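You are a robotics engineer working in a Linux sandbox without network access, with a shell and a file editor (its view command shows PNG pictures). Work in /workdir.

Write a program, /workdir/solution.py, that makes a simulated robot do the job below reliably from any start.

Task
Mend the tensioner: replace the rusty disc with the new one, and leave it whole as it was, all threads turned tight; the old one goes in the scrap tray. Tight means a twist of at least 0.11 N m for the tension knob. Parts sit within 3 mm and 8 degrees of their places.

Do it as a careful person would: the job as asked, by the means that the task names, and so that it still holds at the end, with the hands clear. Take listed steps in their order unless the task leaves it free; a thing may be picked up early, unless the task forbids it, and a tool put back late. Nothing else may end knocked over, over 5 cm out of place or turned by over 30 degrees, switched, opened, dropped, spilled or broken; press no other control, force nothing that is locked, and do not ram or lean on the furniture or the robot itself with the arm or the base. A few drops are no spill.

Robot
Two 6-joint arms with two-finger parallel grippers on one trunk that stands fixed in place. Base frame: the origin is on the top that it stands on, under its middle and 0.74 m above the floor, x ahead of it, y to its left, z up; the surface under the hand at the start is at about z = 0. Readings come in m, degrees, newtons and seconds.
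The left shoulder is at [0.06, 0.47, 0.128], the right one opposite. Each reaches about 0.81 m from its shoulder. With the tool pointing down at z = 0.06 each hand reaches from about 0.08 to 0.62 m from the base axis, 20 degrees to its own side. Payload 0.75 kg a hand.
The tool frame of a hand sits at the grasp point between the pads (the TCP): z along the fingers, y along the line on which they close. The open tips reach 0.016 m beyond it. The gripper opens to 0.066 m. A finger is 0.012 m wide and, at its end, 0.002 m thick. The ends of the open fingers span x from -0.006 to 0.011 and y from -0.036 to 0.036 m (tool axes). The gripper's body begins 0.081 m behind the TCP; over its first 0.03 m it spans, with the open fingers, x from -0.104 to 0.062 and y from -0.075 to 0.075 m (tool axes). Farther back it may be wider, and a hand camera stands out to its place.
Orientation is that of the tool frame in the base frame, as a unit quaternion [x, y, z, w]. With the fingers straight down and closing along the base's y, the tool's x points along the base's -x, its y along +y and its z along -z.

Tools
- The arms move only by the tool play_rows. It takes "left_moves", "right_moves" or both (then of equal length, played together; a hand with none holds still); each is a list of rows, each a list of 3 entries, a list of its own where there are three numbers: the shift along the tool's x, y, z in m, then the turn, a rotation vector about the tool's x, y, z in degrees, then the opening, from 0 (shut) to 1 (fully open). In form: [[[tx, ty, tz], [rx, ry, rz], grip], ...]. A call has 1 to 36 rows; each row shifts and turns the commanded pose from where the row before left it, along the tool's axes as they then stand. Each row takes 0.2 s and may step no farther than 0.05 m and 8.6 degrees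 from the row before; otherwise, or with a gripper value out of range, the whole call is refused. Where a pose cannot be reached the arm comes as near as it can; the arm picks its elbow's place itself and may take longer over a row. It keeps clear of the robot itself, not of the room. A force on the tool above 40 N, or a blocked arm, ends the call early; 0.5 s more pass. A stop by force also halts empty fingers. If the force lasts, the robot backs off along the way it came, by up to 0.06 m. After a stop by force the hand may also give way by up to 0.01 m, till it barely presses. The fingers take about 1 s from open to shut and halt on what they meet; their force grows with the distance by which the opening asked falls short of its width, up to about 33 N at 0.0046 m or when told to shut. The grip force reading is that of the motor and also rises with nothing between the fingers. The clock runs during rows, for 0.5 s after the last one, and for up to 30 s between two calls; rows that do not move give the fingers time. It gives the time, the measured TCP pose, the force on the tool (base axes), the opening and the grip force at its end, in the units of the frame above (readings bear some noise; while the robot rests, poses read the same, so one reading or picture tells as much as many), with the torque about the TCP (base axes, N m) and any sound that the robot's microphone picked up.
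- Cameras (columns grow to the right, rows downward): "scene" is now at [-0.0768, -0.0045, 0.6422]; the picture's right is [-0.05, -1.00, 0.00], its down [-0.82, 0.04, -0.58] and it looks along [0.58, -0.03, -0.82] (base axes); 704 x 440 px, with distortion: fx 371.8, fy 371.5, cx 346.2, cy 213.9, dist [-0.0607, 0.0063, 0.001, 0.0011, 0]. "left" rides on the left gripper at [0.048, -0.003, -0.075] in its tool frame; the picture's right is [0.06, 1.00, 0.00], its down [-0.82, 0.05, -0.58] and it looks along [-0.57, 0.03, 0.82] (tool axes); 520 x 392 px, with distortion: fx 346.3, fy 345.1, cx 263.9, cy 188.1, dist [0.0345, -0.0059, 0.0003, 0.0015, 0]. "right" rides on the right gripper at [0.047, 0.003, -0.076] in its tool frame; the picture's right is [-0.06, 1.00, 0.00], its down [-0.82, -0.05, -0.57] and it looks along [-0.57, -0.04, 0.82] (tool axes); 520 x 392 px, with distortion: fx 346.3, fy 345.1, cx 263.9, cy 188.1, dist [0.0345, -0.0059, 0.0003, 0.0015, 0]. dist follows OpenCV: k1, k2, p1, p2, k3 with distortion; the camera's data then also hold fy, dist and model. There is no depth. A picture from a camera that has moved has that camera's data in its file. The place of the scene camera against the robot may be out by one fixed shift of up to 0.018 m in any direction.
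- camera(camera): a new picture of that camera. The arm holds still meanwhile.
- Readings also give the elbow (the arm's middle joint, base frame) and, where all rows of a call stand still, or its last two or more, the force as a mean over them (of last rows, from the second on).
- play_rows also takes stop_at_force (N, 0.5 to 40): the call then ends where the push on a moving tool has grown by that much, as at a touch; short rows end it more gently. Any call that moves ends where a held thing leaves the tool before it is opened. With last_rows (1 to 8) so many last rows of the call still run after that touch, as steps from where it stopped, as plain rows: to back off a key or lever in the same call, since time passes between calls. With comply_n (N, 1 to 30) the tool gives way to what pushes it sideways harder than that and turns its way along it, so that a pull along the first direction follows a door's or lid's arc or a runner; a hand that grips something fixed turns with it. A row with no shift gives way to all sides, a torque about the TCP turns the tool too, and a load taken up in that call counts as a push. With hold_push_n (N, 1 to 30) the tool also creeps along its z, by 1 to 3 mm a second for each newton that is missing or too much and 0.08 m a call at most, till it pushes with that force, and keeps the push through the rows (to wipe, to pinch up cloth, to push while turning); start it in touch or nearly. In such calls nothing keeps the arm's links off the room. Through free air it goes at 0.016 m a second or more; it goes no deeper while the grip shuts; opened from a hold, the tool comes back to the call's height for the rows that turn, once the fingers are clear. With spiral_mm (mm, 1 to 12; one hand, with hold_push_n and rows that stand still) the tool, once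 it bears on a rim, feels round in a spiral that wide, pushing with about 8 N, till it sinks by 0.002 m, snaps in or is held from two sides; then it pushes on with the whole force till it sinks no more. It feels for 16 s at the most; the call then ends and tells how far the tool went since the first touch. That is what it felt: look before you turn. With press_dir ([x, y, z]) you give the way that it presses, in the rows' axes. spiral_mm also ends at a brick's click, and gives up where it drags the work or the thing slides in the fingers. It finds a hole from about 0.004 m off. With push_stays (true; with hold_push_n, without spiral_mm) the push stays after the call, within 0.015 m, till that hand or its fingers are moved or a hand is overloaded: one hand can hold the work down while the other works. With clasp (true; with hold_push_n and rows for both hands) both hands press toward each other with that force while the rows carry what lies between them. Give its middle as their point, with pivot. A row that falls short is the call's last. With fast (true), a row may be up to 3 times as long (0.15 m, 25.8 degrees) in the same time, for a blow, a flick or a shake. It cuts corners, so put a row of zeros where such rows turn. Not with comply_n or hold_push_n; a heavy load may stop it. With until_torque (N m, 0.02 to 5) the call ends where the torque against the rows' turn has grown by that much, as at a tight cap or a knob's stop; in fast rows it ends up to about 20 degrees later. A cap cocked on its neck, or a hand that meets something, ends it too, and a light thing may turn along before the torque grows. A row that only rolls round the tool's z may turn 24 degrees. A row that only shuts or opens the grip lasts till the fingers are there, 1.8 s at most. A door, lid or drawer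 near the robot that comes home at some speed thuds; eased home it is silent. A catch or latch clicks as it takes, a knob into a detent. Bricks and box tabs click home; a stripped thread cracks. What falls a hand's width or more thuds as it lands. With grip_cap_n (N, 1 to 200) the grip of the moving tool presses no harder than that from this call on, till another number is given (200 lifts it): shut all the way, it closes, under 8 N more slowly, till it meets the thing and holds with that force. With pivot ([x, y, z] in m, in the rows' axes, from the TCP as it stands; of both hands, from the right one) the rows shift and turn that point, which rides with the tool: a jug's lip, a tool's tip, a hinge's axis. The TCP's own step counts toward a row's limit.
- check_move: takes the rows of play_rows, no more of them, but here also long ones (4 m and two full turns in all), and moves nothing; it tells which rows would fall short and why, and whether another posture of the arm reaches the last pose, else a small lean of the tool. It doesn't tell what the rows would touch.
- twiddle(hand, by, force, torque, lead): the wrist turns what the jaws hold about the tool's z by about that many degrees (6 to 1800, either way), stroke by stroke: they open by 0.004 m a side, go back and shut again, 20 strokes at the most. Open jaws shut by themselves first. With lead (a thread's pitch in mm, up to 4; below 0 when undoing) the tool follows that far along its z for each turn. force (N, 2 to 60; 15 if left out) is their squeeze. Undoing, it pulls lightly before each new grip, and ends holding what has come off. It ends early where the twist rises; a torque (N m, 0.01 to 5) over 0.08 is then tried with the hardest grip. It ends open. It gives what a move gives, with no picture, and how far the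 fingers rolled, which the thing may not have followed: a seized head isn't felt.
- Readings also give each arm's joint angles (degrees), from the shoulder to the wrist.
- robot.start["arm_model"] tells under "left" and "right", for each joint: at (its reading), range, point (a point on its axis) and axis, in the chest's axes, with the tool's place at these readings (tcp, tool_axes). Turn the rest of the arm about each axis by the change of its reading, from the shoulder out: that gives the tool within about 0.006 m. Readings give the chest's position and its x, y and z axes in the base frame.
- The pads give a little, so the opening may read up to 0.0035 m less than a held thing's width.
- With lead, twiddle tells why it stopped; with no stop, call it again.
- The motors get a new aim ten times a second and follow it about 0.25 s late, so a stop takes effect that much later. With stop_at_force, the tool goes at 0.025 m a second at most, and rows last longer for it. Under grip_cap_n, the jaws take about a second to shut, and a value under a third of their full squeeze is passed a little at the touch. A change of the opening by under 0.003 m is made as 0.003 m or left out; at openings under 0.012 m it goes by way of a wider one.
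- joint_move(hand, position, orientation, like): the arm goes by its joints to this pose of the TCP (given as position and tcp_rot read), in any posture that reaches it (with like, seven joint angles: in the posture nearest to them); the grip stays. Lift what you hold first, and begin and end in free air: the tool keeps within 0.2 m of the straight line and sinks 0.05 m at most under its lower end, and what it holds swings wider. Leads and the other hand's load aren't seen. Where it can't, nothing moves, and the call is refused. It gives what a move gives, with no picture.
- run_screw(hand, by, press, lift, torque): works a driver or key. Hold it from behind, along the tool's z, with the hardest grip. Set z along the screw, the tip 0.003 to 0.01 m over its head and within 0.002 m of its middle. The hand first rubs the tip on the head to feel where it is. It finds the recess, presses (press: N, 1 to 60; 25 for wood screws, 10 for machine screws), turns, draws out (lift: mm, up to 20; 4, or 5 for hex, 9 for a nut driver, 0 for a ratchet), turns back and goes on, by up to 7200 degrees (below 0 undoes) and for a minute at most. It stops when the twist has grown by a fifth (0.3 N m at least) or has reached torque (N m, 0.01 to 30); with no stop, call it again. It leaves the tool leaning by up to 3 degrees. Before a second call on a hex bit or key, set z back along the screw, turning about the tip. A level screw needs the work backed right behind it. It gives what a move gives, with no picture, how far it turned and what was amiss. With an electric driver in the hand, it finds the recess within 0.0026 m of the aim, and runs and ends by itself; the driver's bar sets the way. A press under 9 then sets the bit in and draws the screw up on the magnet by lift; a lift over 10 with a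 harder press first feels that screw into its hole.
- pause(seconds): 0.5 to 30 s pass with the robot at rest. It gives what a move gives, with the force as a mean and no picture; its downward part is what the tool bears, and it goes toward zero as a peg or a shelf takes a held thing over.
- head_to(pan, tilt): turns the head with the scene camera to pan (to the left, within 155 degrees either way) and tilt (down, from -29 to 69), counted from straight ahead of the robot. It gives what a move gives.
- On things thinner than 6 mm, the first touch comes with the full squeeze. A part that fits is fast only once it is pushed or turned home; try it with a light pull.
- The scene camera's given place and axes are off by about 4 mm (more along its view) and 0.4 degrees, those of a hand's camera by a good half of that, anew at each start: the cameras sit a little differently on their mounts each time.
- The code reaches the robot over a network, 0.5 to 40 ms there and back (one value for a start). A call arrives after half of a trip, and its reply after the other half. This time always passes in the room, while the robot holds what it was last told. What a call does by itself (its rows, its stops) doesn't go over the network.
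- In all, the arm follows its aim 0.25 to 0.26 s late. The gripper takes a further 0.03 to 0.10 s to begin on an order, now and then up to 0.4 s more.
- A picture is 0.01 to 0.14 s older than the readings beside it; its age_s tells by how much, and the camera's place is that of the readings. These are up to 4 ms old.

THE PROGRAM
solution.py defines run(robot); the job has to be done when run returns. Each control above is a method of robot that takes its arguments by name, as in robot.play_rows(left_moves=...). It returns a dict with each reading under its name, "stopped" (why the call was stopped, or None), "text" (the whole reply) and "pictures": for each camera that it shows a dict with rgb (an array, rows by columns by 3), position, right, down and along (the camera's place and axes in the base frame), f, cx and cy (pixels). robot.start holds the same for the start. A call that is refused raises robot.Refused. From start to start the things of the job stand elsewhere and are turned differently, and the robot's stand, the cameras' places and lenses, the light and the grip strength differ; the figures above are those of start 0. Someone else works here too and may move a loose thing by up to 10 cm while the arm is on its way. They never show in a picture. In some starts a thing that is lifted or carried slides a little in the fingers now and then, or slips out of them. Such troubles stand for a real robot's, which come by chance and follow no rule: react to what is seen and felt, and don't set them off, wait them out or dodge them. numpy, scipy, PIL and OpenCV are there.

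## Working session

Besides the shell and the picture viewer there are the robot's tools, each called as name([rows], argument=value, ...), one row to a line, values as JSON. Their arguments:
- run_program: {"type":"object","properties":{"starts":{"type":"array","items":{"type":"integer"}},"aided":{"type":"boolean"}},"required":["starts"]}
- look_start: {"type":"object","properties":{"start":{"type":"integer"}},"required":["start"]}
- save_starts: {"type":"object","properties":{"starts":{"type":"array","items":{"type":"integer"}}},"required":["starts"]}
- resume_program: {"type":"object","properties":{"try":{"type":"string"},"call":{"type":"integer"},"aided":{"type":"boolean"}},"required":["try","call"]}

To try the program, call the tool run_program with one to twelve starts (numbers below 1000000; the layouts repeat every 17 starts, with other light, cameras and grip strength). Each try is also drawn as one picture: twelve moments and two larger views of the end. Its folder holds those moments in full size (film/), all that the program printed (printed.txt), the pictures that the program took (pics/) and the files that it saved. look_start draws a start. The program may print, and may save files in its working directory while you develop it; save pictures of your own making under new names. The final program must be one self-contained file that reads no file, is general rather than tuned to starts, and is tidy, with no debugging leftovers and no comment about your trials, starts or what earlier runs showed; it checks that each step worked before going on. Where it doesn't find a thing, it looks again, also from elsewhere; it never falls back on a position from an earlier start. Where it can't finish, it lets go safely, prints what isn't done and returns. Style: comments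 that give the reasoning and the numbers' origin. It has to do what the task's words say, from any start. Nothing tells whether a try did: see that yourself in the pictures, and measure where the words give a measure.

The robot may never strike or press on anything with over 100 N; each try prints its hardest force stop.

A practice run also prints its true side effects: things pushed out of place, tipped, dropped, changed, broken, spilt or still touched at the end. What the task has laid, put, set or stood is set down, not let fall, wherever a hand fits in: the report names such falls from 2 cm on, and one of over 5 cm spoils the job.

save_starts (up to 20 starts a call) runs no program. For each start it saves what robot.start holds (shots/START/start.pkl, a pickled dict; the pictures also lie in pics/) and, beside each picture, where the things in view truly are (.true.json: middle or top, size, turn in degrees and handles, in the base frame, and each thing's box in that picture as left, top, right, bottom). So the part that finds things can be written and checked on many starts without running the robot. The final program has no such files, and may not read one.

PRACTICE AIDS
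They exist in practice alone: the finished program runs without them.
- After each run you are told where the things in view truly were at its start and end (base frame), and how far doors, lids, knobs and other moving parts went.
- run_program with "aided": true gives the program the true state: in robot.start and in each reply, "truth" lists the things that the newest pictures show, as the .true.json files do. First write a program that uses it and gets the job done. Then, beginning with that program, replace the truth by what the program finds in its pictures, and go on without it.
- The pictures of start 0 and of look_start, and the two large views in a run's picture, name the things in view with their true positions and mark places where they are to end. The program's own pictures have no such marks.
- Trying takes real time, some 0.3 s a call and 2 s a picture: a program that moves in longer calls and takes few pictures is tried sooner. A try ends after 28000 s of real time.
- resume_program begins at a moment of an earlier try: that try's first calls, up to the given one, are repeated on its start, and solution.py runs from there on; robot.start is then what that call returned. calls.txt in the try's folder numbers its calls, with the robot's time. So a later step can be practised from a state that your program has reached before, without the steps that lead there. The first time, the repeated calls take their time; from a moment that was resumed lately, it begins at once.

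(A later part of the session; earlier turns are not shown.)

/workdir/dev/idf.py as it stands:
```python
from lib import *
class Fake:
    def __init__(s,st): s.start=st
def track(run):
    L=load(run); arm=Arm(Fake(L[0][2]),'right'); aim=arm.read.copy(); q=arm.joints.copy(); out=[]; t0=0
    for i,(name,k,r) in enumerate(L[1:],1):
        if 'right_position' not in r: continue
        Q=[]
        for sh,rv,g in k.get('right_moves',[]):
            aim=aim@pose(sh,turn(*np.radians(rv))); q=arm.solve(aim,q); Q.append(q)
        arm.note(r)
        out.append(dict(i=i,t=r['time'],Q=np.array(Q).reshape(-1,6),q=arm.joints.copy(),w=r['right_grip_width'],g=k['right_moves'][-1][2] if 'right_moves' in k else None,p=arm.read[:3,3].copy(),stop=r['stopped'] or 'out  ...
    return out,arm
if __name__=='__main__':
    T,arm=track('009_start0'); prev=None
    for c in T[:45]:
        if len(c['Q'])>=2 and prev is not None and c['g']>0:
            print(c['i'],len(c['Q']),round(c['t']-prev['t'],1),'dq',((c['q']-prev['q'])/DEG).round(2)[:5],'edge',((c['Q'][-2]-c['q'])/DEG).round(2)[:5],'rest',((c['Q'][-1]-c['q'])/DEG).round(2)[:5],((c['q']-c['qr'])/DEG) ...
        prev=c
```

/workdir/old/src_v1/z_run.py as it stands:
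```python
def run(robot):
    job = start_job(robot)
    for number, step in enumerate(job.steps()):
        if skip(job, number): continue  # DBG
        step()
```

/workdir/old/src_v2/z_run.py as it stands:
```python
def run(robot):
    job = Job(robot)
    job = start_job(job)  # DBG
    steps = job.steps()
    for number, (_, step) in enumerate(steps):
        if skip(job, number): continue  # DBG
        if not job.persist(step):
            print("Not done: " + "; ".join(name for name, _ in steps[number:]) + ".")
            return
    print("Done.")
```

```bash
cd /workdir; cat src/c_hand.py; cat src/z_run.py; cat dev/tail.py
```

```text
# ---------------------------------------------------------------------------
# A hand with its camera, and the parts that it handles.
# ---------------------------------------------------------------------------
GRIP = 22                # N: firm, as the parts are hard
GAP = 9 * MM             # by so much the open jaws are wider than a part on the post
WIDE_GAP = 12 * MM       # and than a loose one, whose place is less sure


def given_frame(data):
    axes = np.transpose([data["right"], data["down"], data["along"]])
    return pose(data["position"], Rotation.from_matrix(axes).as_matrix())


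def hand_at(frame, tips, ahead=0.0):
    """The tool pose over an upright frame, fingertips at a height, its axis at tool x = ahead."""
    return frame @ pose((ahead, 0, tips + TIP), DOWNWARD)


class Part:
    """A loose part: how it looks, where it sits on the post and how it is held."""

    def __init__(self, name, rings, colour, seat, tips, ahead=PAD):
        self.name, self.rings, self.colour, self.seat = name, rings, colour, seat
        self.tips = tips              # height of the fingertips over its underside
        self.ahead = ahead            # its axis along the tool's x
        self.radius, self.height = rings.max(0)
        self.on_post = True
        self.place = None             # its pose, or where it was last known, while it is off the post
        self.lost = False

    @property
    def shape(self):
        return round_shape(self.rings, self.colour, "mat" if self.colour == "not mat" else "not " + self.colour)

    def grasp(self, frame):
        return hand_at(frame, self.tips, self.ahead)

    def slack(self, along_x, along_y):
        """For fit(). A disc's sharp rim also tells its height, by its size; the other outlines are too ragged."""
        return np.r_[along_x, along_y, (2 if self.rings is DISC else 0.4) * MM, 0, 0, 0]

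    def miss_at(self, frame, how):
        """Note that it is not at a place; returns the hitch to raise."""
        self.place, self.lost, self.on_post = pose(frame[:3, 3]), True, False
        return Hitch(f"the {self.name} {how}")

    def fills(self, width):
        """Whether jaws this wide hold it; the pads give by up to 3.5 mm."""
        return -3.6 * MM < width - 2 * self.radius < 1.5 * MM


class Hand(Arm):
    def __init__(self, robot, side):
        self.held = self.in_hand = None
        super().__init__(robot, side)
        data = robot.start["pictures"][side]
        self.gains = white_balance(data["rgb"])
        # The camera sits some millimetres off its given place; the fingers in its picture tell where.
        given = inv(self.read) @ given_frame(data)
        slack = np.r_[[5 * MM] * 3, [0.2 * DEG] * 3]
        tool, _, _ = fit(Picture(data, given, self.gains), finger_shape(self.width), pose(), slack, 20)
        self.mount = inv(tool) @ given

    def look(self):
        data = self.robot.camera(camera=self.side)["pictures"][self.side]
        picture = Picture(data, self.tool @ self.mount, self.gains)
        hide_fingers(picture, self.tool, self.width)
        keep(self, data)  # DBG
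        return picture

    def play(self, rows, **options):
        done, part = super().play(rows, **options), self.held
        if part and ("left the tool" in self.reply["text"] or not part.fills(self.width)):
            self.held = None
            raise part.miss_at(self.load, "slipped")
        return done

    @property
    def load(self):
        """The held part's pose."""
        return self.tool @ self.in_hand

    def holding_at(self, frame):
        """The tool pose that brings the held part to a frame."""
        return frame @ pose(axes=DOWNWARD) @ pose(-self.in_hand[:3, 3])

    def grip(self, part, frame, force=GRIP):
        """Shut the jaws on a part that stands at a frame."""
        self.play(self.opening_to(0) * 2, grip_cap_n=force)
        dbg("  grip", part.name, self.reply["time"], self.miss(part.grasp(frame)) / MM, "w", self.width, "F", self.force)  # DBG
        if not part.fills(self.width):
            raise part.miss_at(frame, "is not between the jaws")
        ahead, _, depth = apply(inv(self.tool), frame[:3, 3])
        self.held, self.in_hand = part, pose((ahead, 0, depth), DOWNWARD)         # the jaws centre it

    def let_go(self):
        width = 2 * self.held.radius + GAP if self.held else max(self.width + 3 * MM, 34 * MM)
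        self.held = None
        self.play(self.lean() + self.opening_to(width))

    def check_load(self, picture):
        """See where the held part sits between the jaws: it may have slid."""
        frame, good, share = fit(picture, self.held.shape, self.load, self.held.slack(2 * MM, 0.1 * MM), 10)
        dbg("  in hand", self.in_hand[:3, 3] / MM, (inv(self.tool) @ frame)[:3, 3] / MM, good, round(share, 2))  # DBG
        if good >= 12 and share > 0.33:
            self.in_hand = inv(self.tool) @ frame

    def touch_down(self, goal):
        """Lower the hand until it bears, and ease off. Returns how far above the goal that was."""
        for beyond in (1.5 * MM, 4 * MM, 7 * MM):
            if self.press(raised(goal, -beyond)):
                break
        self.play(self.lean())
        dbg("  touch", self.miss(goal) / MM, "F", self.force)  # DBG
        return -self.miss(goal)[2]


def run(robot):
    job = Job(robot)
    job = start_job(job)  # DBG
    undone, stuck = [], False
    for name, step in job.steps():
        if skip(job, [n for n, _ in job.steps()].index(name)): continue  # DBG
        if stuck or not job.persist(step):
            undone.append(name)
            # Once the rusty disc is off the post, the tensioner can be put together wherever it lies.
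            stuck = stuck or step != job.scrap_old or job.old.on_post
    if not job.persist(job.make_safe, survey=False):
        undone.append("take the hands clear")
    print("Not done: " + "; ".join(undone) + "." if undone else "Done.")
import pickle, time as _time, copy, zlib, base64, io, traceback
np.set_printoptions(precision=2, suppress=True, linewidth=200)
LOG=[]
_F=open('dbg.txt','w')
def dbg(*a): print(len(LOG)-1,*[(x.round(4).tolist() if isinstance(x,np.ndarray) and 0<np.abs(x).max()<0.6 and x.size==3 and a[0].strip() in('survey','park','fetch','tray') else round(float(x),4) if isinstance(x,float) else x) for x in a],file=_F,flush=True)
class Rec:
    def __init__(s, robot): s.r=robot; s.start=robot.start; s.Refused=robot.Refused; LOG.append(('start',{},robot.start))
    def __getattr__(s, name):
        f=getattr(s.r,name)
        def g(**k):
            r=f(**k); LOG.append((name,k,r))
            if r.get('stopped') or 'reach,' in r['text'] or 'heard' in r['text'] or 'fall short' in r['text']: dbg('!!',name,r.get('time'),[l[:150] for l in r['text'].split('\n') if 'reach,' in l or 'heard' in l or 'stopped' in l or 'fall short' in l])
            return r
        return g
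_run=run
def run(robot):
    t=_time.time()
    try: _run(Rec(robot))
    except Exception: traceback.print_exc(file=_F); _F.flush(); raise
    finally:
        pickle.dump(LOG,open('log.pkl','wb')); print('calls',len(LOG),'real',round(_time.time()-t))
class _P(pickle.Pickler):
    def persistent_id(s,o):
        if isinstance(o,Rec): return 'robot'
        if isinstance(o,type) and o in (Job,Hand,Part): return o.__name__
        if isinstance(o,dict) and 'text' in o and 'pictures' in o: return 'reply'
def state(job):
    f=io.BytesIO(); _P(f).dump(job); return f.getvalue()
def restore(s,robot):
    u=pickle.Unpickler(io.BytesIO(s)); 
    class U(pickle.Unpickler):
        def persistent_load(s,k): return robot if k=='robot' else robot.start if k=='reply' else globals()[k]
    return U(io.BytesIO(s)).load()
JOB=[None]
def keep(hand,data):
    job=JOB[0]
    LOG[-1][2]['kept']=dict(side=hand.side,tool=hand.tool,mount=hand.mount,gains=hand.gains,width=hand.width,deck=job.deck,post=job.post,held=hand.held and hand.held.name,in_hand=copy.copy(hand.in_hand),places={p.name:p.place for p in job.parts},knob_height=job.knob_height)
RESUME=None
def start_job(job):
    JOB[0]=restore(zlib.decompress(base64.b64decode(RESUME[1])),job.robot) if RESUME else job; return JOB[0]
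def skip(job,number):
    if RESUME and number<RESUME[0]: return True
    dbg('=== step',number,max(h.reply['time'] for h in job.hands)); open(f'state{number}.z','wb').write(zlib.compress(state(job))); return False
```

```bash
cd /workdir; sed -n 1,420p src/d_job.py
```

```text
# ---------------------------------------------------------------------------
# The job
# ---------------------------------------------------------------------------
TRIES = 6                # of each step
ROLL_END = 168 * DEG     # the wrist rolls 175 degrees either way
STROKE = ROLL_END / np.pi * PITCH        # how far a roll from end to end moves the knob
LIGHT = 12               # N: a grip in which the knob can shift, so that it does not drag the deck
TWIST = 0.19             # N m: the 0.11 asked for, with room for the wrist's friction and the reading's noise
# Places for the fingertips, in the deck's frame: to calibrate each hand with
# the whole deck in view, and to see the strip that the deck hides from the head.
VIEWS = {"right": np.array([(-30, 0, 180), (-15, 20, 145), (-20, -30, 140)]) * MM,
         "left": np.array([(-20, 75, 150), (0, 100, 140)]) * MM}
BEHIND = np.array([(50, -90, 140), (50, 10, 140)]) * MM
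HEAD_TURNS = [(0, 56), (-18, 50), (18, 50)]          # pan and tilt, for a second look at the table


class Job:
    def __init__(self, robot):
        self.robot = robot
        self.right, self.left = self.hands = Hand(robot, "right"), Hand(robot, "left")
        self.scene_gains = white_balance(robot.start["pictures"]["scene"]["rgb"])
        self.scene_shift = np.zeros(3)
        self.head_turns = 0
        self.calibrated = set()
        self.deck = self.post = self.stand = None
        self.mat = self.room = self.tray = None          # maps on GRID
        # The knob is held on the wrist's axis, so that a roll turns it on the spot.
        # A disc bears on its thin rim alone, which needs 3 mm of finger below it.
        self.knob = Part("knob", KNOB, None, KNOB_SEAT, 3.5 * MM, ahead=0)
        self.cup = Part("spring cup", CUP, "not mat", CUP_SEAT, 4 * MM)
        self.old = Part("rusty disc", DISC, "rust", DISC_SEAT, -0.5 * MM)
        self.new = Part("new disc", DISC, "not mat", DISC_SEAT, -1 * MM)
        self.new.on_post = False
        self.parts = self.knob, self.cup, self.old, self.new
        self.knob_height = KNOB_SEAT

    # -- the tensioner and the table -----------------------------------------
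    def scene(self):
        """A picture from the head, with the hands out of its way."""
        for hand in self.hands:
            self.withdraw(hand)
        data = self.robot.camera(camera="scene")["pictures"]["scene"]
        return Picture(data, pose(self.scene_shift) @ given_frame(data), self.scene_gains)

    def move_scene(self, picture, offset):
        """Correct the head camera's place, which is given only to 18 mm."""
        self.scene_shift = self.scene_shift + offset
        picture.frame = pose(offset) @ picture.frame

    def turn_head(self):
        pan, down = HEAD_TURNS[self.head_turns % len(HEAD_TURNS)]
        self.head_turns += 1
        self.robot.head_to(pan=pan, tilt=down)

    def on_post(self, height):
        """The deck's frame, moved to the post that is worked on and up it."""
        return self.deck @ pose((0, POST_Y[self.post], height))

    def view_from(self, hand, place):
        """A hand's picture from a place over the deck."""
        self.travel(hand, hand.eased(hand_at(pose(apply(self.deck, place), turn(z=heading(self.deck))), 0)))
        return hand.look()

    def calibrate(self, hand):
        """Find how a hand is turned and shifted against its readings, from views of the deck.

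        Returns how far the hand sees the deck from where it is believed to be,
        and how rusty the posts' discs look.
        """
        skews, rust = [], []
        for place in VIEWS[hand.side]:
            picture = self.view_from(hand, place)
            seen = search_deck(picture, self.post, heading(self.deck))
            if seen is None:
                continue
            rust.append(rust_shares(picture, seen))
            skews.append(self.deck[:3, :3] @ seen[:3, :3].T @ hand.skew)
            in_view = apply(inv(hand.tool), seen[:3, 3])
            # The skew is 2 to 6 degrees: much more means that the deck has been turned.
            if np.linalg.norm(rotvec(skews[-1])) > 9 * DEG:
                raise Hitch("the tensioner is not where it was")
            hand.skew = Rotation.from_matrix(skews).mean().as_matrix()
            offset = apply(hand.tool, in_view) - self.deck[:3, 3]
            hand.shift[2] -= offset[2]
            dbg("  skew", hand.side, rotvec(skews[-1]) / DEG, hand.shift / MM, offset / MM, rust[-1])  # DBG
        if not skews or np.linalg.norm(offset[:2]) > 30 * MM:
            raise Hitch("the tensioner is not where it was")
        self.calibrated.add(hand.side)
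        return offset * [1, 1, 0], np.mean(rust, 0)

    def survey(self):
        """Find the deck, its rusty disc, the tray, the free parts of the mat and the new disc."""
        picture = self.scene()
        seen = search_deck(picture, self.post)
        if seen is None:
            raise Hitch("the tensioner is not in sight")
        self.deck = grounded(seen)
        self.move_scene(picture, (self.deck - seen)[:3, 3])
        offset, rust = self.calibrate(self.right)
        # From here on, places are those that the right hand sees.
        self.deck = pose(offset) @ self.deck
        self.move_scene(picture, offset)
        if self.post is None:
            if rust.max() < 0.3:
                raise Hitch("no rusty disc is seen")
            self.post = int(rust.argmax())
            self.knob.colour = KNOB_COLOURS[self.post]
        green, _ = from_above(picture, "mat", MAT_TOP)
        self.mat = outline(green)
        self.room = depth_inside(green | (depth_inside(self.mat) < 8 * MM))      # from things on the mat
        red = outline(from_above(picture, "red", (TRAY_FLOOR + TRAY_RIM) / 2)[0])
        self.tray = depth_inside(red) - depth_inside(~red)                       # from its wall, inward
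        if self.new.place is None:
            spots = self.candidates(picture, self.new)
            self.new.place, self.new.lost = (spots[0], False) if spots else (None, True)
        dbg("  survey", self.deck[:3, 3], rotvec(self.deck) / DEG, "new", self.new.lost or self.new.place[:3, 3])  # DBG

    def track_deck(self, picture):
        """Correct the deck's pose from a close picture: it slides easily."""
        knobs = knob_seats(self.post, self.knob_height if self.knob.on_post else None)
        # A deck that lies with an end on something may also sink.
        sinks = tilt(self.deck) > 1 * DEG
        slack = np.r_[3 * MM, 3 * MM, (0.1 + 0.4 * sinks) * MM, 0.2 * sinks * DEG, 0, 2 * DEG]
        deck, good, share = fit(picture, deck_shape(knobs), self.deck, slack, 12)
        colours = [picture.share(apply(deck, ring_points([(11 * MM, 12 * MM)]) + seat), colour)
                   for colour, seat in knob_seats(self.post)]
        dbg("  deck", (deck @ inv(self.deck) @ self.on_post(POST_TOP) - self.on_post(POST_TOP))[:3, 3] / MM, rotvec(inv(self.deck) @ deck) / DEG, good, round(share, 2), np.round(colours, 1))  # DBG
        if good < 20 or share < 0.22 or any(colour < 0.4 for colour in colours):
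            raise Hitch("the tensioner is not where it was")
        self.deck = deck

    # -- the loose parts -----------------------------------------------------
    def loose(self, but=None):
        return [part for part in self.parts
                if part is not but and not (part.on_post or part.lost) and part.place is not None]

    def candidates(self, picture, part):
        """Poses at which a picture may show a part that lies about, best first."""
        def spots(colour, level, area):
            found = round_spots(picture, colour, part.radius, level + part.rings[:, 1].mean(), area)
            return [pose((x, y, level)) for x, y, _ in found]

        box, *stacks = (apply(self.deck, hull) for hull in deck_hull())
        for stack in stacks:
            picture.cover(stack, margin=1)
        # On the white deck, only a coloured part stands out.
        top, coloured = self.on_post(2 * DECK_HALF[2])[2, 3], part.colour != "not mat"
        on_deck = spots(part.colour, top, box_distance(self.deck, GRID + (top - 10 * MM) * UP) == 0) if coloured else []
        picture.cover(box, margin=1)
        area = depth_inside(~self.mat) < 10 * MM
        for other in self.loose(part):
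            area &= apart(GRID, other.place[:3, 3]) > other.radius
        if part is self.cup and self.stand is not None:
            area &= apart(GRID, self.stand) > 20 * MM            # the empty stand looks much like it
        colour = part.colour if coloured else "not mat red"
        return spots(colour, STAND_TOP if part is self.new else MAT_TOP, area) + on_deck

    def sight(self, hand, part, frame, reach):
        """A part's pose from a hand picture, near a guess; None if it is not there."""
        found, good, share = fit(hand.look(), part.shape, frame, part.slack(6 * MM, 6 * MM), reach)
        dbg("  seen", part.name, found[2, 3] / MM, (found - frame)[:3, 3] / MM, good, round(share, 2))  # DBG
        return found if good >= 12 and share > (0.5 if part.rings is DISC else 0.3) else None

    def look_closer(self, part, spot):
        """A part's pose as a hand sees it over a spot; None if it is not there or out of reach."""
        hand = self.right if self.right.spare(spot[:3, 3]) > 0 else self.left
        if hand.spare(spot[:3, 3]) <= 0:
            return None
        frame = self.approach(hand, part, spot)
        self.ready(hand)
        hand.opening_to(FULL_OPENING)
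        self.travel(hand, hand.eased(raised(part.grasp(frame), 90 * MM)))
        return self.sight(hand, part, frame, 24)

    def search(self, part):
        """Find a part that is not where it should be: from the head, from behind the deck, on the post."""
        post = self.on_post(0)[:3, 3]
        last = post if part.place is None else part.place[:3, 3]
        for place in (None, *BEHIND):
            self.ready(self.right)
            picture = self.scene() if place is None else self.view_from(self.right, place)
            for spot in sorted(self.candidates(picture, part), key=lambda spot: apart(spot[:3, 3], last)):
                found = self.look_closer(part, spot)
                if found is not None:
                    part.place, part.lost = found, False
                    return
        if part.place is None or apart(last, post) > 40 * MM:
            raise Hitch(f"the {part.name} is not in sight or not in reach")
        part.on_post, part.lost = True, False                    # the next grip will tell

    # -- moving about --------------------------------------------------------
    def clearance(self, tool, width, part=None, on_deck=False):
        """The hand's least distance from deck, tray and other parts, and from what stands behind the mat."""
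        points = apply(tool, hand_points(width))
        gaps = [(stack_distance if on_deck else deck_distance)(self.deck, points)]
        if self.mat is not None:
            gaps.append(GRID[self.mat][:, 0].max() + 10 * MM - points[:, 0])
            gaps.append(np.maximum(np.abs(look_up(self.tray, points)), points[:, 2] - TRAY_RIM))
        for other in self.loose(part):
            beside = apart(points, other.place[:3, 3]) - other.radius
            gaps.append(np.maximum(beside, points[:, 2] - other.place[2, 3] - other.height))
        return np.min(gaps)

    def room_to_grip(self, part, frame):
        on_deck = frame[2, 3] > MAT_TOP + 1.5 * DECK_HALF[2]
        return self.clearance(part.grasp(frame), 2 * part.radius + WIDE_GAP, part, on_deck)

    def approach(self, hand, part, place):
        """A part's frame at a place, turned so that a hand has room to grip it there."""
        x, y, _ = place[:3, 3] - hand.shoulder
        yaws = heading(self.deck) + np.array([0, 30, -30, 60, -60, 88, -88]) * DEG
        frames = [pose(place[:3, 3], turn(z=yaw)) for yaw in yaws if abs(np.arctan2(y, x) - yaw) < ROLL_END - 5 * DEG]
        return max(frames, key=lambda frame: min(self.room_to_grip(part, frame), 12 * MM))

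    def safe_height(self):
        """Of the TCP, with the fingertips and what they hold well over the knobs."""
        top = 0.15 if self.deck is None else apply(self.deck, np.concatenate(deck_hull()))[:, 2].max()
        return top + TIP + 16 * MM

    def travel(self, hand, goal):
        """Go to a pose: low, but over pegs, tray and parts, where the way is free; else over the knobs."""
        part = hand.held
        for height in (TIP + 55 * MM, self.safe_height()):
            up, over = (hand.eased(raised(end, max(height - end[2, 3], 0))) for end in (hand.tool, goal))
            way = [between(up, over, share) for share in np.linspace(0, 1, 12)]
            if min(self.clearance(tool, hand.width, part) for tool in way) > 15 * MM:
                break
        corners = [corner for corner, end in ((up, hand.tool), (over, goal)) if (corner - end)[2, 3] > 3 * MM]
        hand.move(*corners, goal, pace=(25 if part else 40) * MM)

    def face_deck(self):
        """Roll the right wrist so that its camera sees the deck from the front; False if it does already."""
        hand = self.right
        facing = hand.solve(hand.as_read(hand_at(self.on_post(KNOB_SEAT), 0)), hand.joints * [1, 1, 1, 1, 1, 0])
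        spin = facing[5] - hand.joints[5]
        return abs(spin) > 10 * DEG and hand.play(hand.rolling(spin))

    def rise(self, hand):
        """Draw the hand back along its axis, which is the post's where it works there."""
        missing = self.safe_height() - hand.tool[2, 3]
        if missing > 3 * MM:
            hand.move(hand.eased(hand.tool @ pose(-missing * UP)), pace=15 * MM, free=False)
        if hand is self.right and self.post is not None and hand.joints[5] < -15 * DEG:
            self.face_deck()                               # else the short way round passes the wrist's end

    def withdraw(self, hand):
        """Go up and aside, out of the head camera's view and of the other arm's way."""
        aside = pose((0.25, 0.4 * np.sign(hand.shoulder[1]), 0.28), DOWNWARD)
        if apart(hand.tool[:3, 3], aside[:3, 3]) > 30 * MM:
            self.rise(hand)
            hand.move(aside, pace=48 * MM)

    def ready(self, hand):
        """Make way for a hand, and calibrate it before its first use."""
        self.withdraw(self.left if hand is self.right else self.right)
        if hand.side not in self.calibrated:
            hand.shift -= self.calibrate(hand)[0]

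    # -- picking up ----------------------------------------------------------
    def over_post(self, part):
        """Bring the open right hand over the post, and see where that is now."""
        hand = self.right
        hand.opening_to(2 * part.radius + GAP)
        self.travel(hand, hand_at(self.on_post(POST_TOP), 24 * MM, part.ahead))
        picture = hand.look()
        self.track_deck(picture)
        return picture

    def sunk(self):
        """How far the held part's underside is below the top of the post."""
        return POST_TOP - apply(inv(self.deck), self.right.load[:3, 3])[2]

    def slide_to(self, depth):
        """Move the held part along the post until it is sunk by so much."""
        hand = self.right
        hand.move(hand.tool @ pose((depth - self.sunk()) * UP), pace=8 * MM, free=False)

    def grip_on_post(self, part):
        self.right.settle(part.grasp(self.on_post(part.seat)), 0.7 * MM)
        self.right.grip(part, self.on_post(part.seat))

    def part_discs(self, disc):
        """Lift the upper disc most of the way. The one under it may cling to it: then both go back."""
        hand = self.right
        for _ in range(4):
            self.grip_on_post(disc)
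            self.slide_to(9 * MM)
            if lower_disc_seen(hand.look(), self.on_post(DISC_SEAT)):
                return
            self.slide_to(POST_TOP - DISC_SEAT - 2 * MM)
            hand.let_go()
        raise Hitch("the two discs do not part")

    def take_off(self, part):
        """Lift a part off the post."""
        if part is self.knob:
            self.unscrew()
        else:
            picture = self.over_post(part)
            if part is self.old and rust_shares(picture, self.deck)[self.post] < 0.3:
                raise part.miss_at(self.on_post(part.seat), "is not on the post")
            (self.grip_on_post if part is self.cup else self.part_discs)(part)
        self.slide_to(-16 * MM)
        part.on_post = False
        self.face_deck()

    def fetch(self, hand, part):
        """Pick a part up from where it lies, looking again at each stage of the way down."""
        frame = self.approach(hand, part, part.place)
        dbg("  fetch", part.name, hand.side, frame[:3, 3], heading(frame) / DEG, self.room_to_grip(part, frame))  # DBG
        if self.room_to_grip(part, frame) < 1 * MM:
            raise part.miss_at(frame, "lies too close to something")
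        hand.opening_to(2 * part.radius + WIDE_GAP)
        self.travel(hand, hand.eased(raised(part.grasp(frame), 60 * MM)))
        for height, reach in ((25 * MM, 20), (6 * MM, 12), (None, 8)):
            found = self.sight(hand, part, frame, reach)
            if found is not None:
                part.place = frame = found
            elif height:                                   # from closest, the hand's shadow may hide it
                raise part.miss_at(frame, "is not where it was")
            if height:
                hand.move(raised(part.grasp(frame), height), pace=15 * MM)
        if part is self.new and abs(frame[2, 3] - STAND_TOP - 2 * MM) < 6 * MM:
            self.stand = frame[:3, 3]
            hand.settle(part.grasp(frame))
        elif part.rings is DISC:
            # A disc that lies flat is only caught with the fingertips right on the surface.
            hand.settle(hand_at(frame, 4 * MM, part.ahead), 1.5 * MM)
            under = hand.touch_down(hand_at(frame, 0, part.ahead))
            if part is self.new and under > 2.2 * MM:      # its rim is then 3.5 mm lower than it should be
                raise part.miss_at(frame, "lies upside down")
        else:
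            hand.settle(part.grasp(frame))
        hand.look()  # DBG
        hand.grip(part, frame)
        hand.move(raised(hand.tool, 22 * MM), pace=8 * MM, free=False)
        hand.check_load(hand.look())

    def pick(self, hand, part):
        self.ready(hand)
        if part.on_post:
            self.take_off(part)
        else:
            self.fetch(hand, part)

    # -- putting down --------------------------------------------------------
    def free_spot(self, part, hands):
        """A free place on the mat, near by, where all these hands can grip a part."""
        room = np.minimum(self.room, deck_distance(self.deck, GRID + MAT_TOP * UP))
        for other in self.loose(part):
            room = np.minimum(room, apart(GRID, other.place[:3, 3]) - 25 * MM)
        spare = np.min([hand.spare(GRID) for hand in hands], 0)
        # Little of the mat is in reach of both arms: that is kept for handing over, and used to the edge.
        free = (room > 25 * MM) & (spare > 3 * MM) & (depth_inside(self.mat) > (18 if len(hands) > 1 else 30) * MM)
        for hand in set(self.hands) - set(hands):
            free &= apart(GRID, hand.shoulder) > REACH + 30 * MM
        # The hands disagree by some millimetres, so reach to spare is worth a longer way.
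        cost = apart(GRID, hands[0].load[:3, 3]) - 8 * np.minimum(spare, 18 * MM)
        spots, cost, free = (chart[::2, ::5] for chart in (GRID, cost, free))
        spots = spots[free][cost[free].argsort()] + MAT_TOP * UP
        # Right over the knobs the gripper's body has 6 mm to spare; more is better.
        for need in (10 * MM, 5 * MM):
            for spot in spots:
                frames = [self.approach(hand, part, pose(spot)) for hand in hands]
                if min(self.room_to_grip(part, frame) for frame in frames) > need:
                    return frames[0]
        raise Hitch(f"there is no room for the {part.name}")

    def set_down(self, hand, place):
        """Lower the held part onto a place and let go; False if it meets something else first."""
        part = hand.held
        hand.move(hand.holding_at(raised(place, 8 * MM)), pace=12 * MM)
        if hand.touch_down(hand.holding_at(place)) > 8 * MM:
            return False
        part.place = pose(hand.load[:3, 3])
        hand.let_go()
        hand.move(raised(hand.tool, 40 * MM), pace=15 * MM)
        return True

    def park(self, hand, *others):
        """Stand the held part on the mat, where this hand or others will take it up again."""
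        part = hand.held
        place = self.free_spot(part, (hand, *others))
        dbg("  park", part.name, place[:3, 3], heading(place) / DEG)  # DBG
        self.travel(hand, hand.holding_at(raised(place, 30 * MM)))
        hand.check_load(hand.look())
        if not self.set_down(hand, place):
            self.room = np.minimum(self.room, apart(GRID, place[:3, 3]))
            raise Hitch(f"something lies where the {part.name} was to stand")
        found = self.sight(hand, part, part.place, 12)
        if found is None:
            raise part.miss_at(part.place, "does not stand where it was put")
        part.place = found

    def scrap(self, hand):
        """Lay the held disc into the tray, as far as can be from its walls and from the deck."""
        part = hand.held
        room = np.minimum(self.tray, deck_distance(self.deck, GRID + TRAY_RIM * UP) - 8 * MM)
        if room.max() < 20 * MM:
            raise Hitch("the tray is not in sight")
        place = self.approach(hand, part, pose(GRID[room > room.max() - 2 * MM].mean(0) + TRAY_FLOOR * UP))
        self.travel(hand, hand.holding_at(raised(place, 45 * MM)))
        picture = hand.look()
        picture.cover(apply(hand.load, ring_points(part.rings)))
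        floor = apply(place, ring_points([(12 * MM, 0), (22 * MM, 0)], 32))
        dbg("  tray", place[:3, 3], heading(place) / DEG, self.room_to_grip(part, place), picture.share(floor, "pink"))  # DBG
        if not (picture.share(floor, "pink") > 0.8 and self.set_down(hand, place)):
            raise Hitch("the tray is not where it was")
        picture = hand.look()
        face = picture.share(apply(part.place, ring_points([(9 * MM, 1 * MM)])), "rust")
        around = picture.share(apply(part.place, ring_points([(21 * MM, 0)])), "pink")
        dbg("  in tray", face, around)  # DBG
        if not (face > 0.3 and around > 0.5):
            raise part.miss_at(part.place, "is not in the tray")

    # -- onto the post -------------------------------------------------------
    def thread_on(self):
        """Get the post into the held part's hole.

        The hole leaves under 1 mm of play, and a firm push beside it would tip
```

```bash
cd /workdir; sed -n '421,900p' src/d_job.py
```

```text
        the part in the jaws. So the hand feels its way, aims anew after a miss,
        and only then searches in a spiral.
        """
        hand, part = self.right, self.right.held
        # Beside the hole a part stops within 1.5 mm of the top; the knob meets its thread 5 mm down.
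        need = (3.6 if part is self.knob else 5.5) * MM
        for attempt in range(6):
            self.travel(hand, hand.holding_at(self.on_post(POST_TOP + 18 * MM)))
            picture = hand.look()
            self.track_deck(picture)
            hand.check_load(picture)
            hand.settle(hand.holding_at(self.on_post(POST_TOP + 4 * MM)), 0.8 * MM)
            inside = hand.holding_at(self.on_post(POST_TOP - 8 * MM))
            hand.feel(inside)
            dbg("  probe", part.name, self.sunk() / MM)  # DBG
            if attempt >= 3 and self.sunk() < 2 * MM:
                hand.play(hand.still(4), hold_push_n=5, spiral_mm=4)
                dbg("  spiral", self.sunk() / MM, hand.force)  # DBG
            if 2 * MM < self.sunk() < need:
                hand.press(inside)
                dbg("  pressed", self.sunk() / MM, hand.force)  # DBG
            if self.sunk() > need:
                part.on_post = True
                # The post now says best where the part is in the hand.
                hand.in_hand[:2, 3] = apply(inv(hand.tool), self.on_post(POST_TOP - self.sunk())[:3, 3])[:2]
                return
        raise Hitch(f"the {part.name} does not find the post")

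    def put_on(self, hand):
        """Slide the held part down the post to its seat."""
        part = hand.held
        self.thread_on()
        depth = POST_TOP - part.seat
        for _ in range(6):
            if self.sunk() > depth - 2 * MM:
                break
            if hand.press(hand.holding_at(self.on_post(POST_TOP - min(self.sunk() + 12 * MM, depth)))):
                hand.play(hand.lean())                     # it binds: ease off and go on
        dbg("  seated", part.name, self.sunk() / MM, depth / MM)  # DBG
        if self.sunk() < depth - 4 * MM:
            raise Hitch(f"the {part.name} sticks on the post")
        hand.let_go()
        hand.move(hand_at(self.on_post(POST_TOP), 24 * MM), pace=15 * MM)
        if part is self.cup and not spring_seen(hand.look(), self.on_post(CUP_SEAT)):
            raise Hitch("the spring is not seen in its cup")

    # -- the knob ------------------------------------------------------------
    def see_knob(self):
        """From over the post, measure the knob's height on it, to about 1 mm."""
        picture, middle = self.over_post(self.knob), self.on_post((KNOB_SEAT + KNOB_FREE) / 2)
        frame, good, _ = fit(picture, self.knob.shape, middle, np.r_[0.3 * MM, 0.3 * MM, 5 * MM, 0, 0, 0], 10)
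        dbg("  knob height", apply(inv(self.deck), frame[:3, 3])[2] / MM, good)  # DBG
        if good < 12:
            raise self.knob.miss_at(middle, "is not on the post")
        self.knob_height = np.clip(apply(inv(self.deck), frame[:3, 3])[2], KNOB_SEAT, KNOB_FREE)

    def grip_knob(self, roll, force=GRIP):
        """See where the knob is, centre the open jaws on it at a roll of the wrist and shut them."""
        hand = self.right
        if self.face_deck():
            self.track_deck(hand.look())
        else:
            hand.move(self.knob.grasp(self.on_post(self.knob_height)), pace=15 * MM)
        knob = self.on_post(self.knob_height)
        if roll is not None:
            hand.play(hand.rolling(roll - hand.joints[5]))
        axes = hand.tool[:3, :3]
        upright = turn(*np.cross(axes[:, 2], -self.deck[:3, 2])) @ axes
        hand.settle(pose(self.knob.grasp(knob)[:3, 3], upright), 1.2 * MM, 3)
        hand.grip(self.knob, knob, force)

    def is_fast(self):
        """A light pull tells whether the held knob is on its thread."""
        hand = self.right
        hand.play(hand.lean(7 * MM * self.deck[:3, 2]) + hand.still(2))
        dbg("  pull", hand.force)  # DBG
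        if hand.force[2] > -BEARS:
            hand.move(hand.tool @ pose(-2.5 * MM * UP), free=False, rest=False)
        fast = hand.force[2] < -BEARS
        if fast:
            hand.play(hand.lean())
        return fast

    def unscrew(self):
        """Turn the knob off its thread, and keep hold of it."""
        hand = self.right
        self.see_knob()
        for _ in range(14):
            self.grip_knob(ROLL_END)
            hand.play(hand.lean(1.5 * MM * self.deck[:3, 2]) + hand.rolling(-2 * ROLL_END))
            self.knob_height = min(self.knob_height + STROKE, KNOB_FREE)
            dbg("  stroke", hand.reply["time"], self.knob_height / MM, hand.force, hand.width)  # DBG
            if self.knob_height == KNOB_FREE and not self.is_fast():
                return
            hand.let_go()
        raise Hitch("the knob does not come off")

    def set_on(self, hand):
        """Stand the held knob on the start of its thread."""
        self.thread_on()
        self.knob_height = KNOB_FREE
        hand.let_go()                                      # it rights itself, and is gripped anew for turning

    def twist_holds(self):
        """Creep on with the hardest grip until the twist is reached; False if it does not build up.

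        On its seat, the knob's twist grows by about 0.006 N m a degree.
        """
        hand, twists = self.right, []
        hand.play(hand.lean(), grip_cap_n=33)
        while len(twists) < 16 and hand.joints[5] < ROLL_END + 2 * DEG:
            hand.play(hand.rolling(2.5 * DEG) + hand.still(2))
            twists.append(hand.torque[2])
            dbg("    twist", hand.joints[5] / DEG, hand.torque, hand.force, hand.width)  # DBG
            if len(twists) >= 3 and not 0.06 < np.mean(twists[-3:]) < TWIST:
                return np.mean(twists[-3:]) >= TWIST
        return False

    def tighten(self):
        """Turn the knob down, stroke by stroke, until it is tight."""
        hand = self.right
        for _ in range(12):
            near = self.knob_height < KNOB_SEAT + 1.5 * STROKE
            self.grip_knob(-ROLL_END, GRIP if near else LIGHT)
            hand.play(hand.lean(-3 * MM * self.deck[:3, 2]))             # a slight push lets the thread catch
            while hand.joints[5] < ROLL_END - 20 * DEG:
                if hand.play(hand.rolling(ROLL_END - hand.joints[5], (8 if near else 23.5) * DEG), until_torque=0.1):
                    break
                dbg("  torque stop", hand.joints[5] / DEG, hand.torque)  # DBG
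                if self.twist_holds():
                    hand.let_go()
                    self.face_deck()
                    return
            self.knob_height = max(self.knob_height - STROKE, KNOB_SEAT)
            dbg("  stroke", hand.reply["time"], self.knob_height / MM, hand.force, hand.torque, hand.width)  # DBG
            hand.let_go()
        raise Hitch("the knob does not get tight")

    # -- the steps -----------------------------------------------------------
    def free_new_disc(self):
        """If the deck lies on the new disc or too near it, slide the deck away by its knob."""
        hand = self.right
        for _ in range(3):
            if self.new.lost:
                self.search(self.new)
            frame = self.approach(hand, self.new, self.new.place)
            dbg("  room at new disc", self.room_to_grip(self.new, frame))  # DBG
            if self.room_to_grip(self.new, frame) > 3 * MM:
                return
            away = -np.sign(apply(inv(self.deck), frame[:3, 3])[1]) * unit(self.deck[:3, 1] * [1, 1, 0])
            self.see_knob()
            self.grip_knob(None)
            # The soft arm trails by about 12 mm under this drag.
            hand.move(pose(36 * MM * away) @ hand.tool, pace=4 * MM, free=False, rest=False)
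            hand.let_go()
            self.new.place = None
            self.survey()
        raise Hitch("the new disc cannot be got at")

    def bring(self, part, hand, put):
        """Get a part into a hand, by way of the other one if need be, and put it somewhere."""
        if part.lost:
            self.search(part)
        in_reach = hand is self.right if part.on_post else hand.spare(part.place[:3, 3]) > 0
        if not in_reach:
            other = self.left if hand is self.right else self.right
            self.pick(other, part)
            self.park(other, hand)
        self.pick(hand, part)
        put(hand)

    def scrap_old(self):
        """A disc that has slipped into the tray is laid down anew, unless the wall is in the fingers' way."""
        old = self.old
        if old.lost:
            self.search(old)
        if not old.on_post and look_up(self.tray, old.place[:3, 3]) > 0:
            if self.room_to_grip(old, self.approach(self.left, old, old.place)) < 3 * MM:
                return
        self.bring(old, self.left, self.scrap)

    def fasten(self):
        """Put the knob back and tighten it. One that is tight too high up is cocked, and has to come off again."""
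        if self.knob.on_post:
            self.see_knob()
        else:
            self.bring(self.knob, self.right, self.set_on)
        self.tighten()
        self.see_knob()
        if self.knob_height > KNOB_SEAT + 2.5 * MM:
            raise self.knob.miss_at(self.on_post(self.knob_height), "does not sit at its height")

    def make_safe(self):
        """Free the hands without dropping or dragging anything, and take them clear."""
        for hand in self.hands:
            if hand.opening == 0 and (hand.held is None or hand.held.on_post):
                hand.let_go()
            if hand.held:
                self.rise(hand)
                self.park(hand)
            self.withdraw(hand)

    def persist(self, step, survey=True):
        """Try a step until it works, looking at everything anew after each hitch."""
        for attempt in range(TRIES):
            try:
                if attempt and survey:
                    self.make_safe()
                    if attempt > 1:
                        self.turn_head()
                    self.survey()
                step()
                return True
            except (Hitch, self.robot.Refused) as hitch:
                print(f"Hitch: {hitch}.")
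                dbg("HITCH", hitch)  # DBG
        return False

    def steps(self):
        right = self.right
        return [
            ("find the tensioner and the parts", self.survey),
            ("free the new disc", self.free_new_disc),
            ("take the knob off", lambda: self.bring(self.knob, right, self.park)),
            ("take the cup and spring off", lambda: self.bring(self.cup, right, self.park)),
            ("put the rusty disc in the tray", self.scrap_old),
            ("put the new disc on", lambda: self.bring(self.new, right, self.put_on)),
            ("put the cup and spring back", lambda: self.bring(self.cup, right, self.put_on)),
            ("put the knob back and tighten it", self.fasten),
        ]
```

```bash
cd /workdir; cat /tmp/t1.py; cat dev/lib.py
```

```text
import sys; sys.path.insert(0,'/workdir/dev')
from idf import *
dbg=lambda *a:None
import lib; lib.dbg=dbg
class FR:
    def __init__(s,st): s.start=st
    def camera(s,camera): return s.start
    def check_move(s,**k): return {'text':'ok'}
for n in range(17):
    st,tr=shot(n); t=time.time(); job=Job(FR(st)); job.withdraw=lambda h:None
    job.calibrate=lambda h:(np.zeros(3),np.array([0,0,1,0.])); job.survey()
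    fr=job.approach(job.right,job.new,job.new.place); out=[f"{n} deck {job.deck[:2,3].round(3)} tilt {tilt(job.deck)/DEG:.1f} new room {job.room_to_grip(job.new,fr)/MM:.0f} yaw {heading(fr)/DEG:.0f}"]
    h=job.right
    for part,hands in ((job.knob,(h,)),(job.cup,(h,)),(job.old,job.hands)):
        h.read=part.grasp(job.on_post(0.1)); h.in_hand=inv(h.read)@job.on_post(0.1); part.on_post=False
        try: f=job.free_spot(part,hands); part.place=f; out.append(f"{part.name[:3]} {heading(f)/DEG:.0f}"+f" @{f[:2,3].round(3)} r{job.room_to_grip(part,f)/MM:.0f} s{min(x.spare(f[:3,3]) for x in hands)/MM:.0f}")
        except Hitch as e: out.append(str(e))
    room=np.minimum(job.tray,deck_distance(job.deck,GRID+TRAY_RIM*UP)-8*MM); tp=GRID[room>room.max()-2*MM].mean(0)+TRAY_FLOOR*UP; f=job.approach(job.left,job.old,pose(tp)); out.append(f"tray {heading(f)/DEG:.0f} room {job.room_to_grip(job.old,f)/MM:.0f}")
    print(' | '.join(out))
import sys, glob, pickle, json, time
sys.path.insert(0,'/workdir/dev')
from ld import *
for f in sorted(glob.glob('/workdir/src/[a-y]_*.py')): exec(compile(open(f).read(),f,'exec'),globals())
def given(p):
    M=np.array([p['right'],p['down'],p['along']]).T; U,_,Vt=np.linalg.svd(M); return pose(p['position'],U@Vt)
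def shot(n):
    st=pickle.load(open(f'/workdir/shots/{n}/start.pkl','rb'))
    tr=json.load(open(glob.glob(f'/workdir/shots/{n}/pics/*scene*.true.json')[0]))['things']
    return st,tr
SHOTS=sorted(int(d.split('/')[-1]) for d in glob.glob('/workdir/shots/*'))
def overlay(pic,items=(),sc=2,box=None):
    im=(255*np.clip(pic.rgb/255.,0,1)**0.7).astype('u1'); im[pic.hidden>0]=(im[pic.hidden>0]*0.7+[0,0,50]).astype('u1')
    im=cv2.resize(im,None,fx=sc,fy=sc,interpolation=cv2.INTER_CUBIC)
    for shape,T in items:
        for P,N,a,b in shape(apply(inv(T),pic.eye)):
            for uv in pic.project(apply(T,P)): cv2.circle(im,tuple(int(v) for v in (uv+.5)*sc),1,(255,255,0),-1)
    if box is not None: im=im[box[1]*sc:box[3]*sc,box[0]*sc:box[2]*sc]
    return im
def dbg(*a): print(*a)
def plot(x,y,c=None,size=(300,300),title=''):
    im=np.full((size[1],size[0],3),255,'u1'); x=np.asarray(x,float);y=np.asarray(y,float)
    lo=np.array([x.min(),y.min()]);hi=np.array([x.max(),y.max()])+1e-9
    f=lambda a,b:(int(10+(a-lo[0])/(hi[0]-lo[0])*(size[0]-20)),int(size[1]-10-(b-lo[1])/(hi[1]-lo[1])*(size[1]-40)))
    cv2.line(im,f(lo[0],0),f(hi[0],0),(200,200,200));cv2.line(im,f(0,lo[1]),f(0,hi[1]),(200,200,200))
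    for i,(a,b) in enumerate(zip(x,y)): cv2.circle(im,f(a,b),2,[(0,0,255),(255,0,0),(0,150,0),(0,0,0)][int(c[i])%4 if c is not None else 0],-1)
    cv2.putText(im,f'{title} x {lo[0]:.2f}..{hi[0]:.2f} y {lo[1]:.2f}..{hi[1]:.2f}',(20,14),0,0.4,(0,0,0),1); return im
def keep(*a): pass
def pics(run):
    L=load(run); out={}
    for i,(n,k,r) in enumerate(L):
        if 'kept' in r:
            K=r['kept']; sd=K.get('side','right'); pic=Picture(r['pictures'][sd],K['tool']@K['mount'],K['gains']); hide_fingers(pic,K['tool'],K['width']); pic.K=K; pic.raw=r['pictures'][sd]['rgb']; pic.truth=r.get('truth'); out[i]=pic
    return out
```

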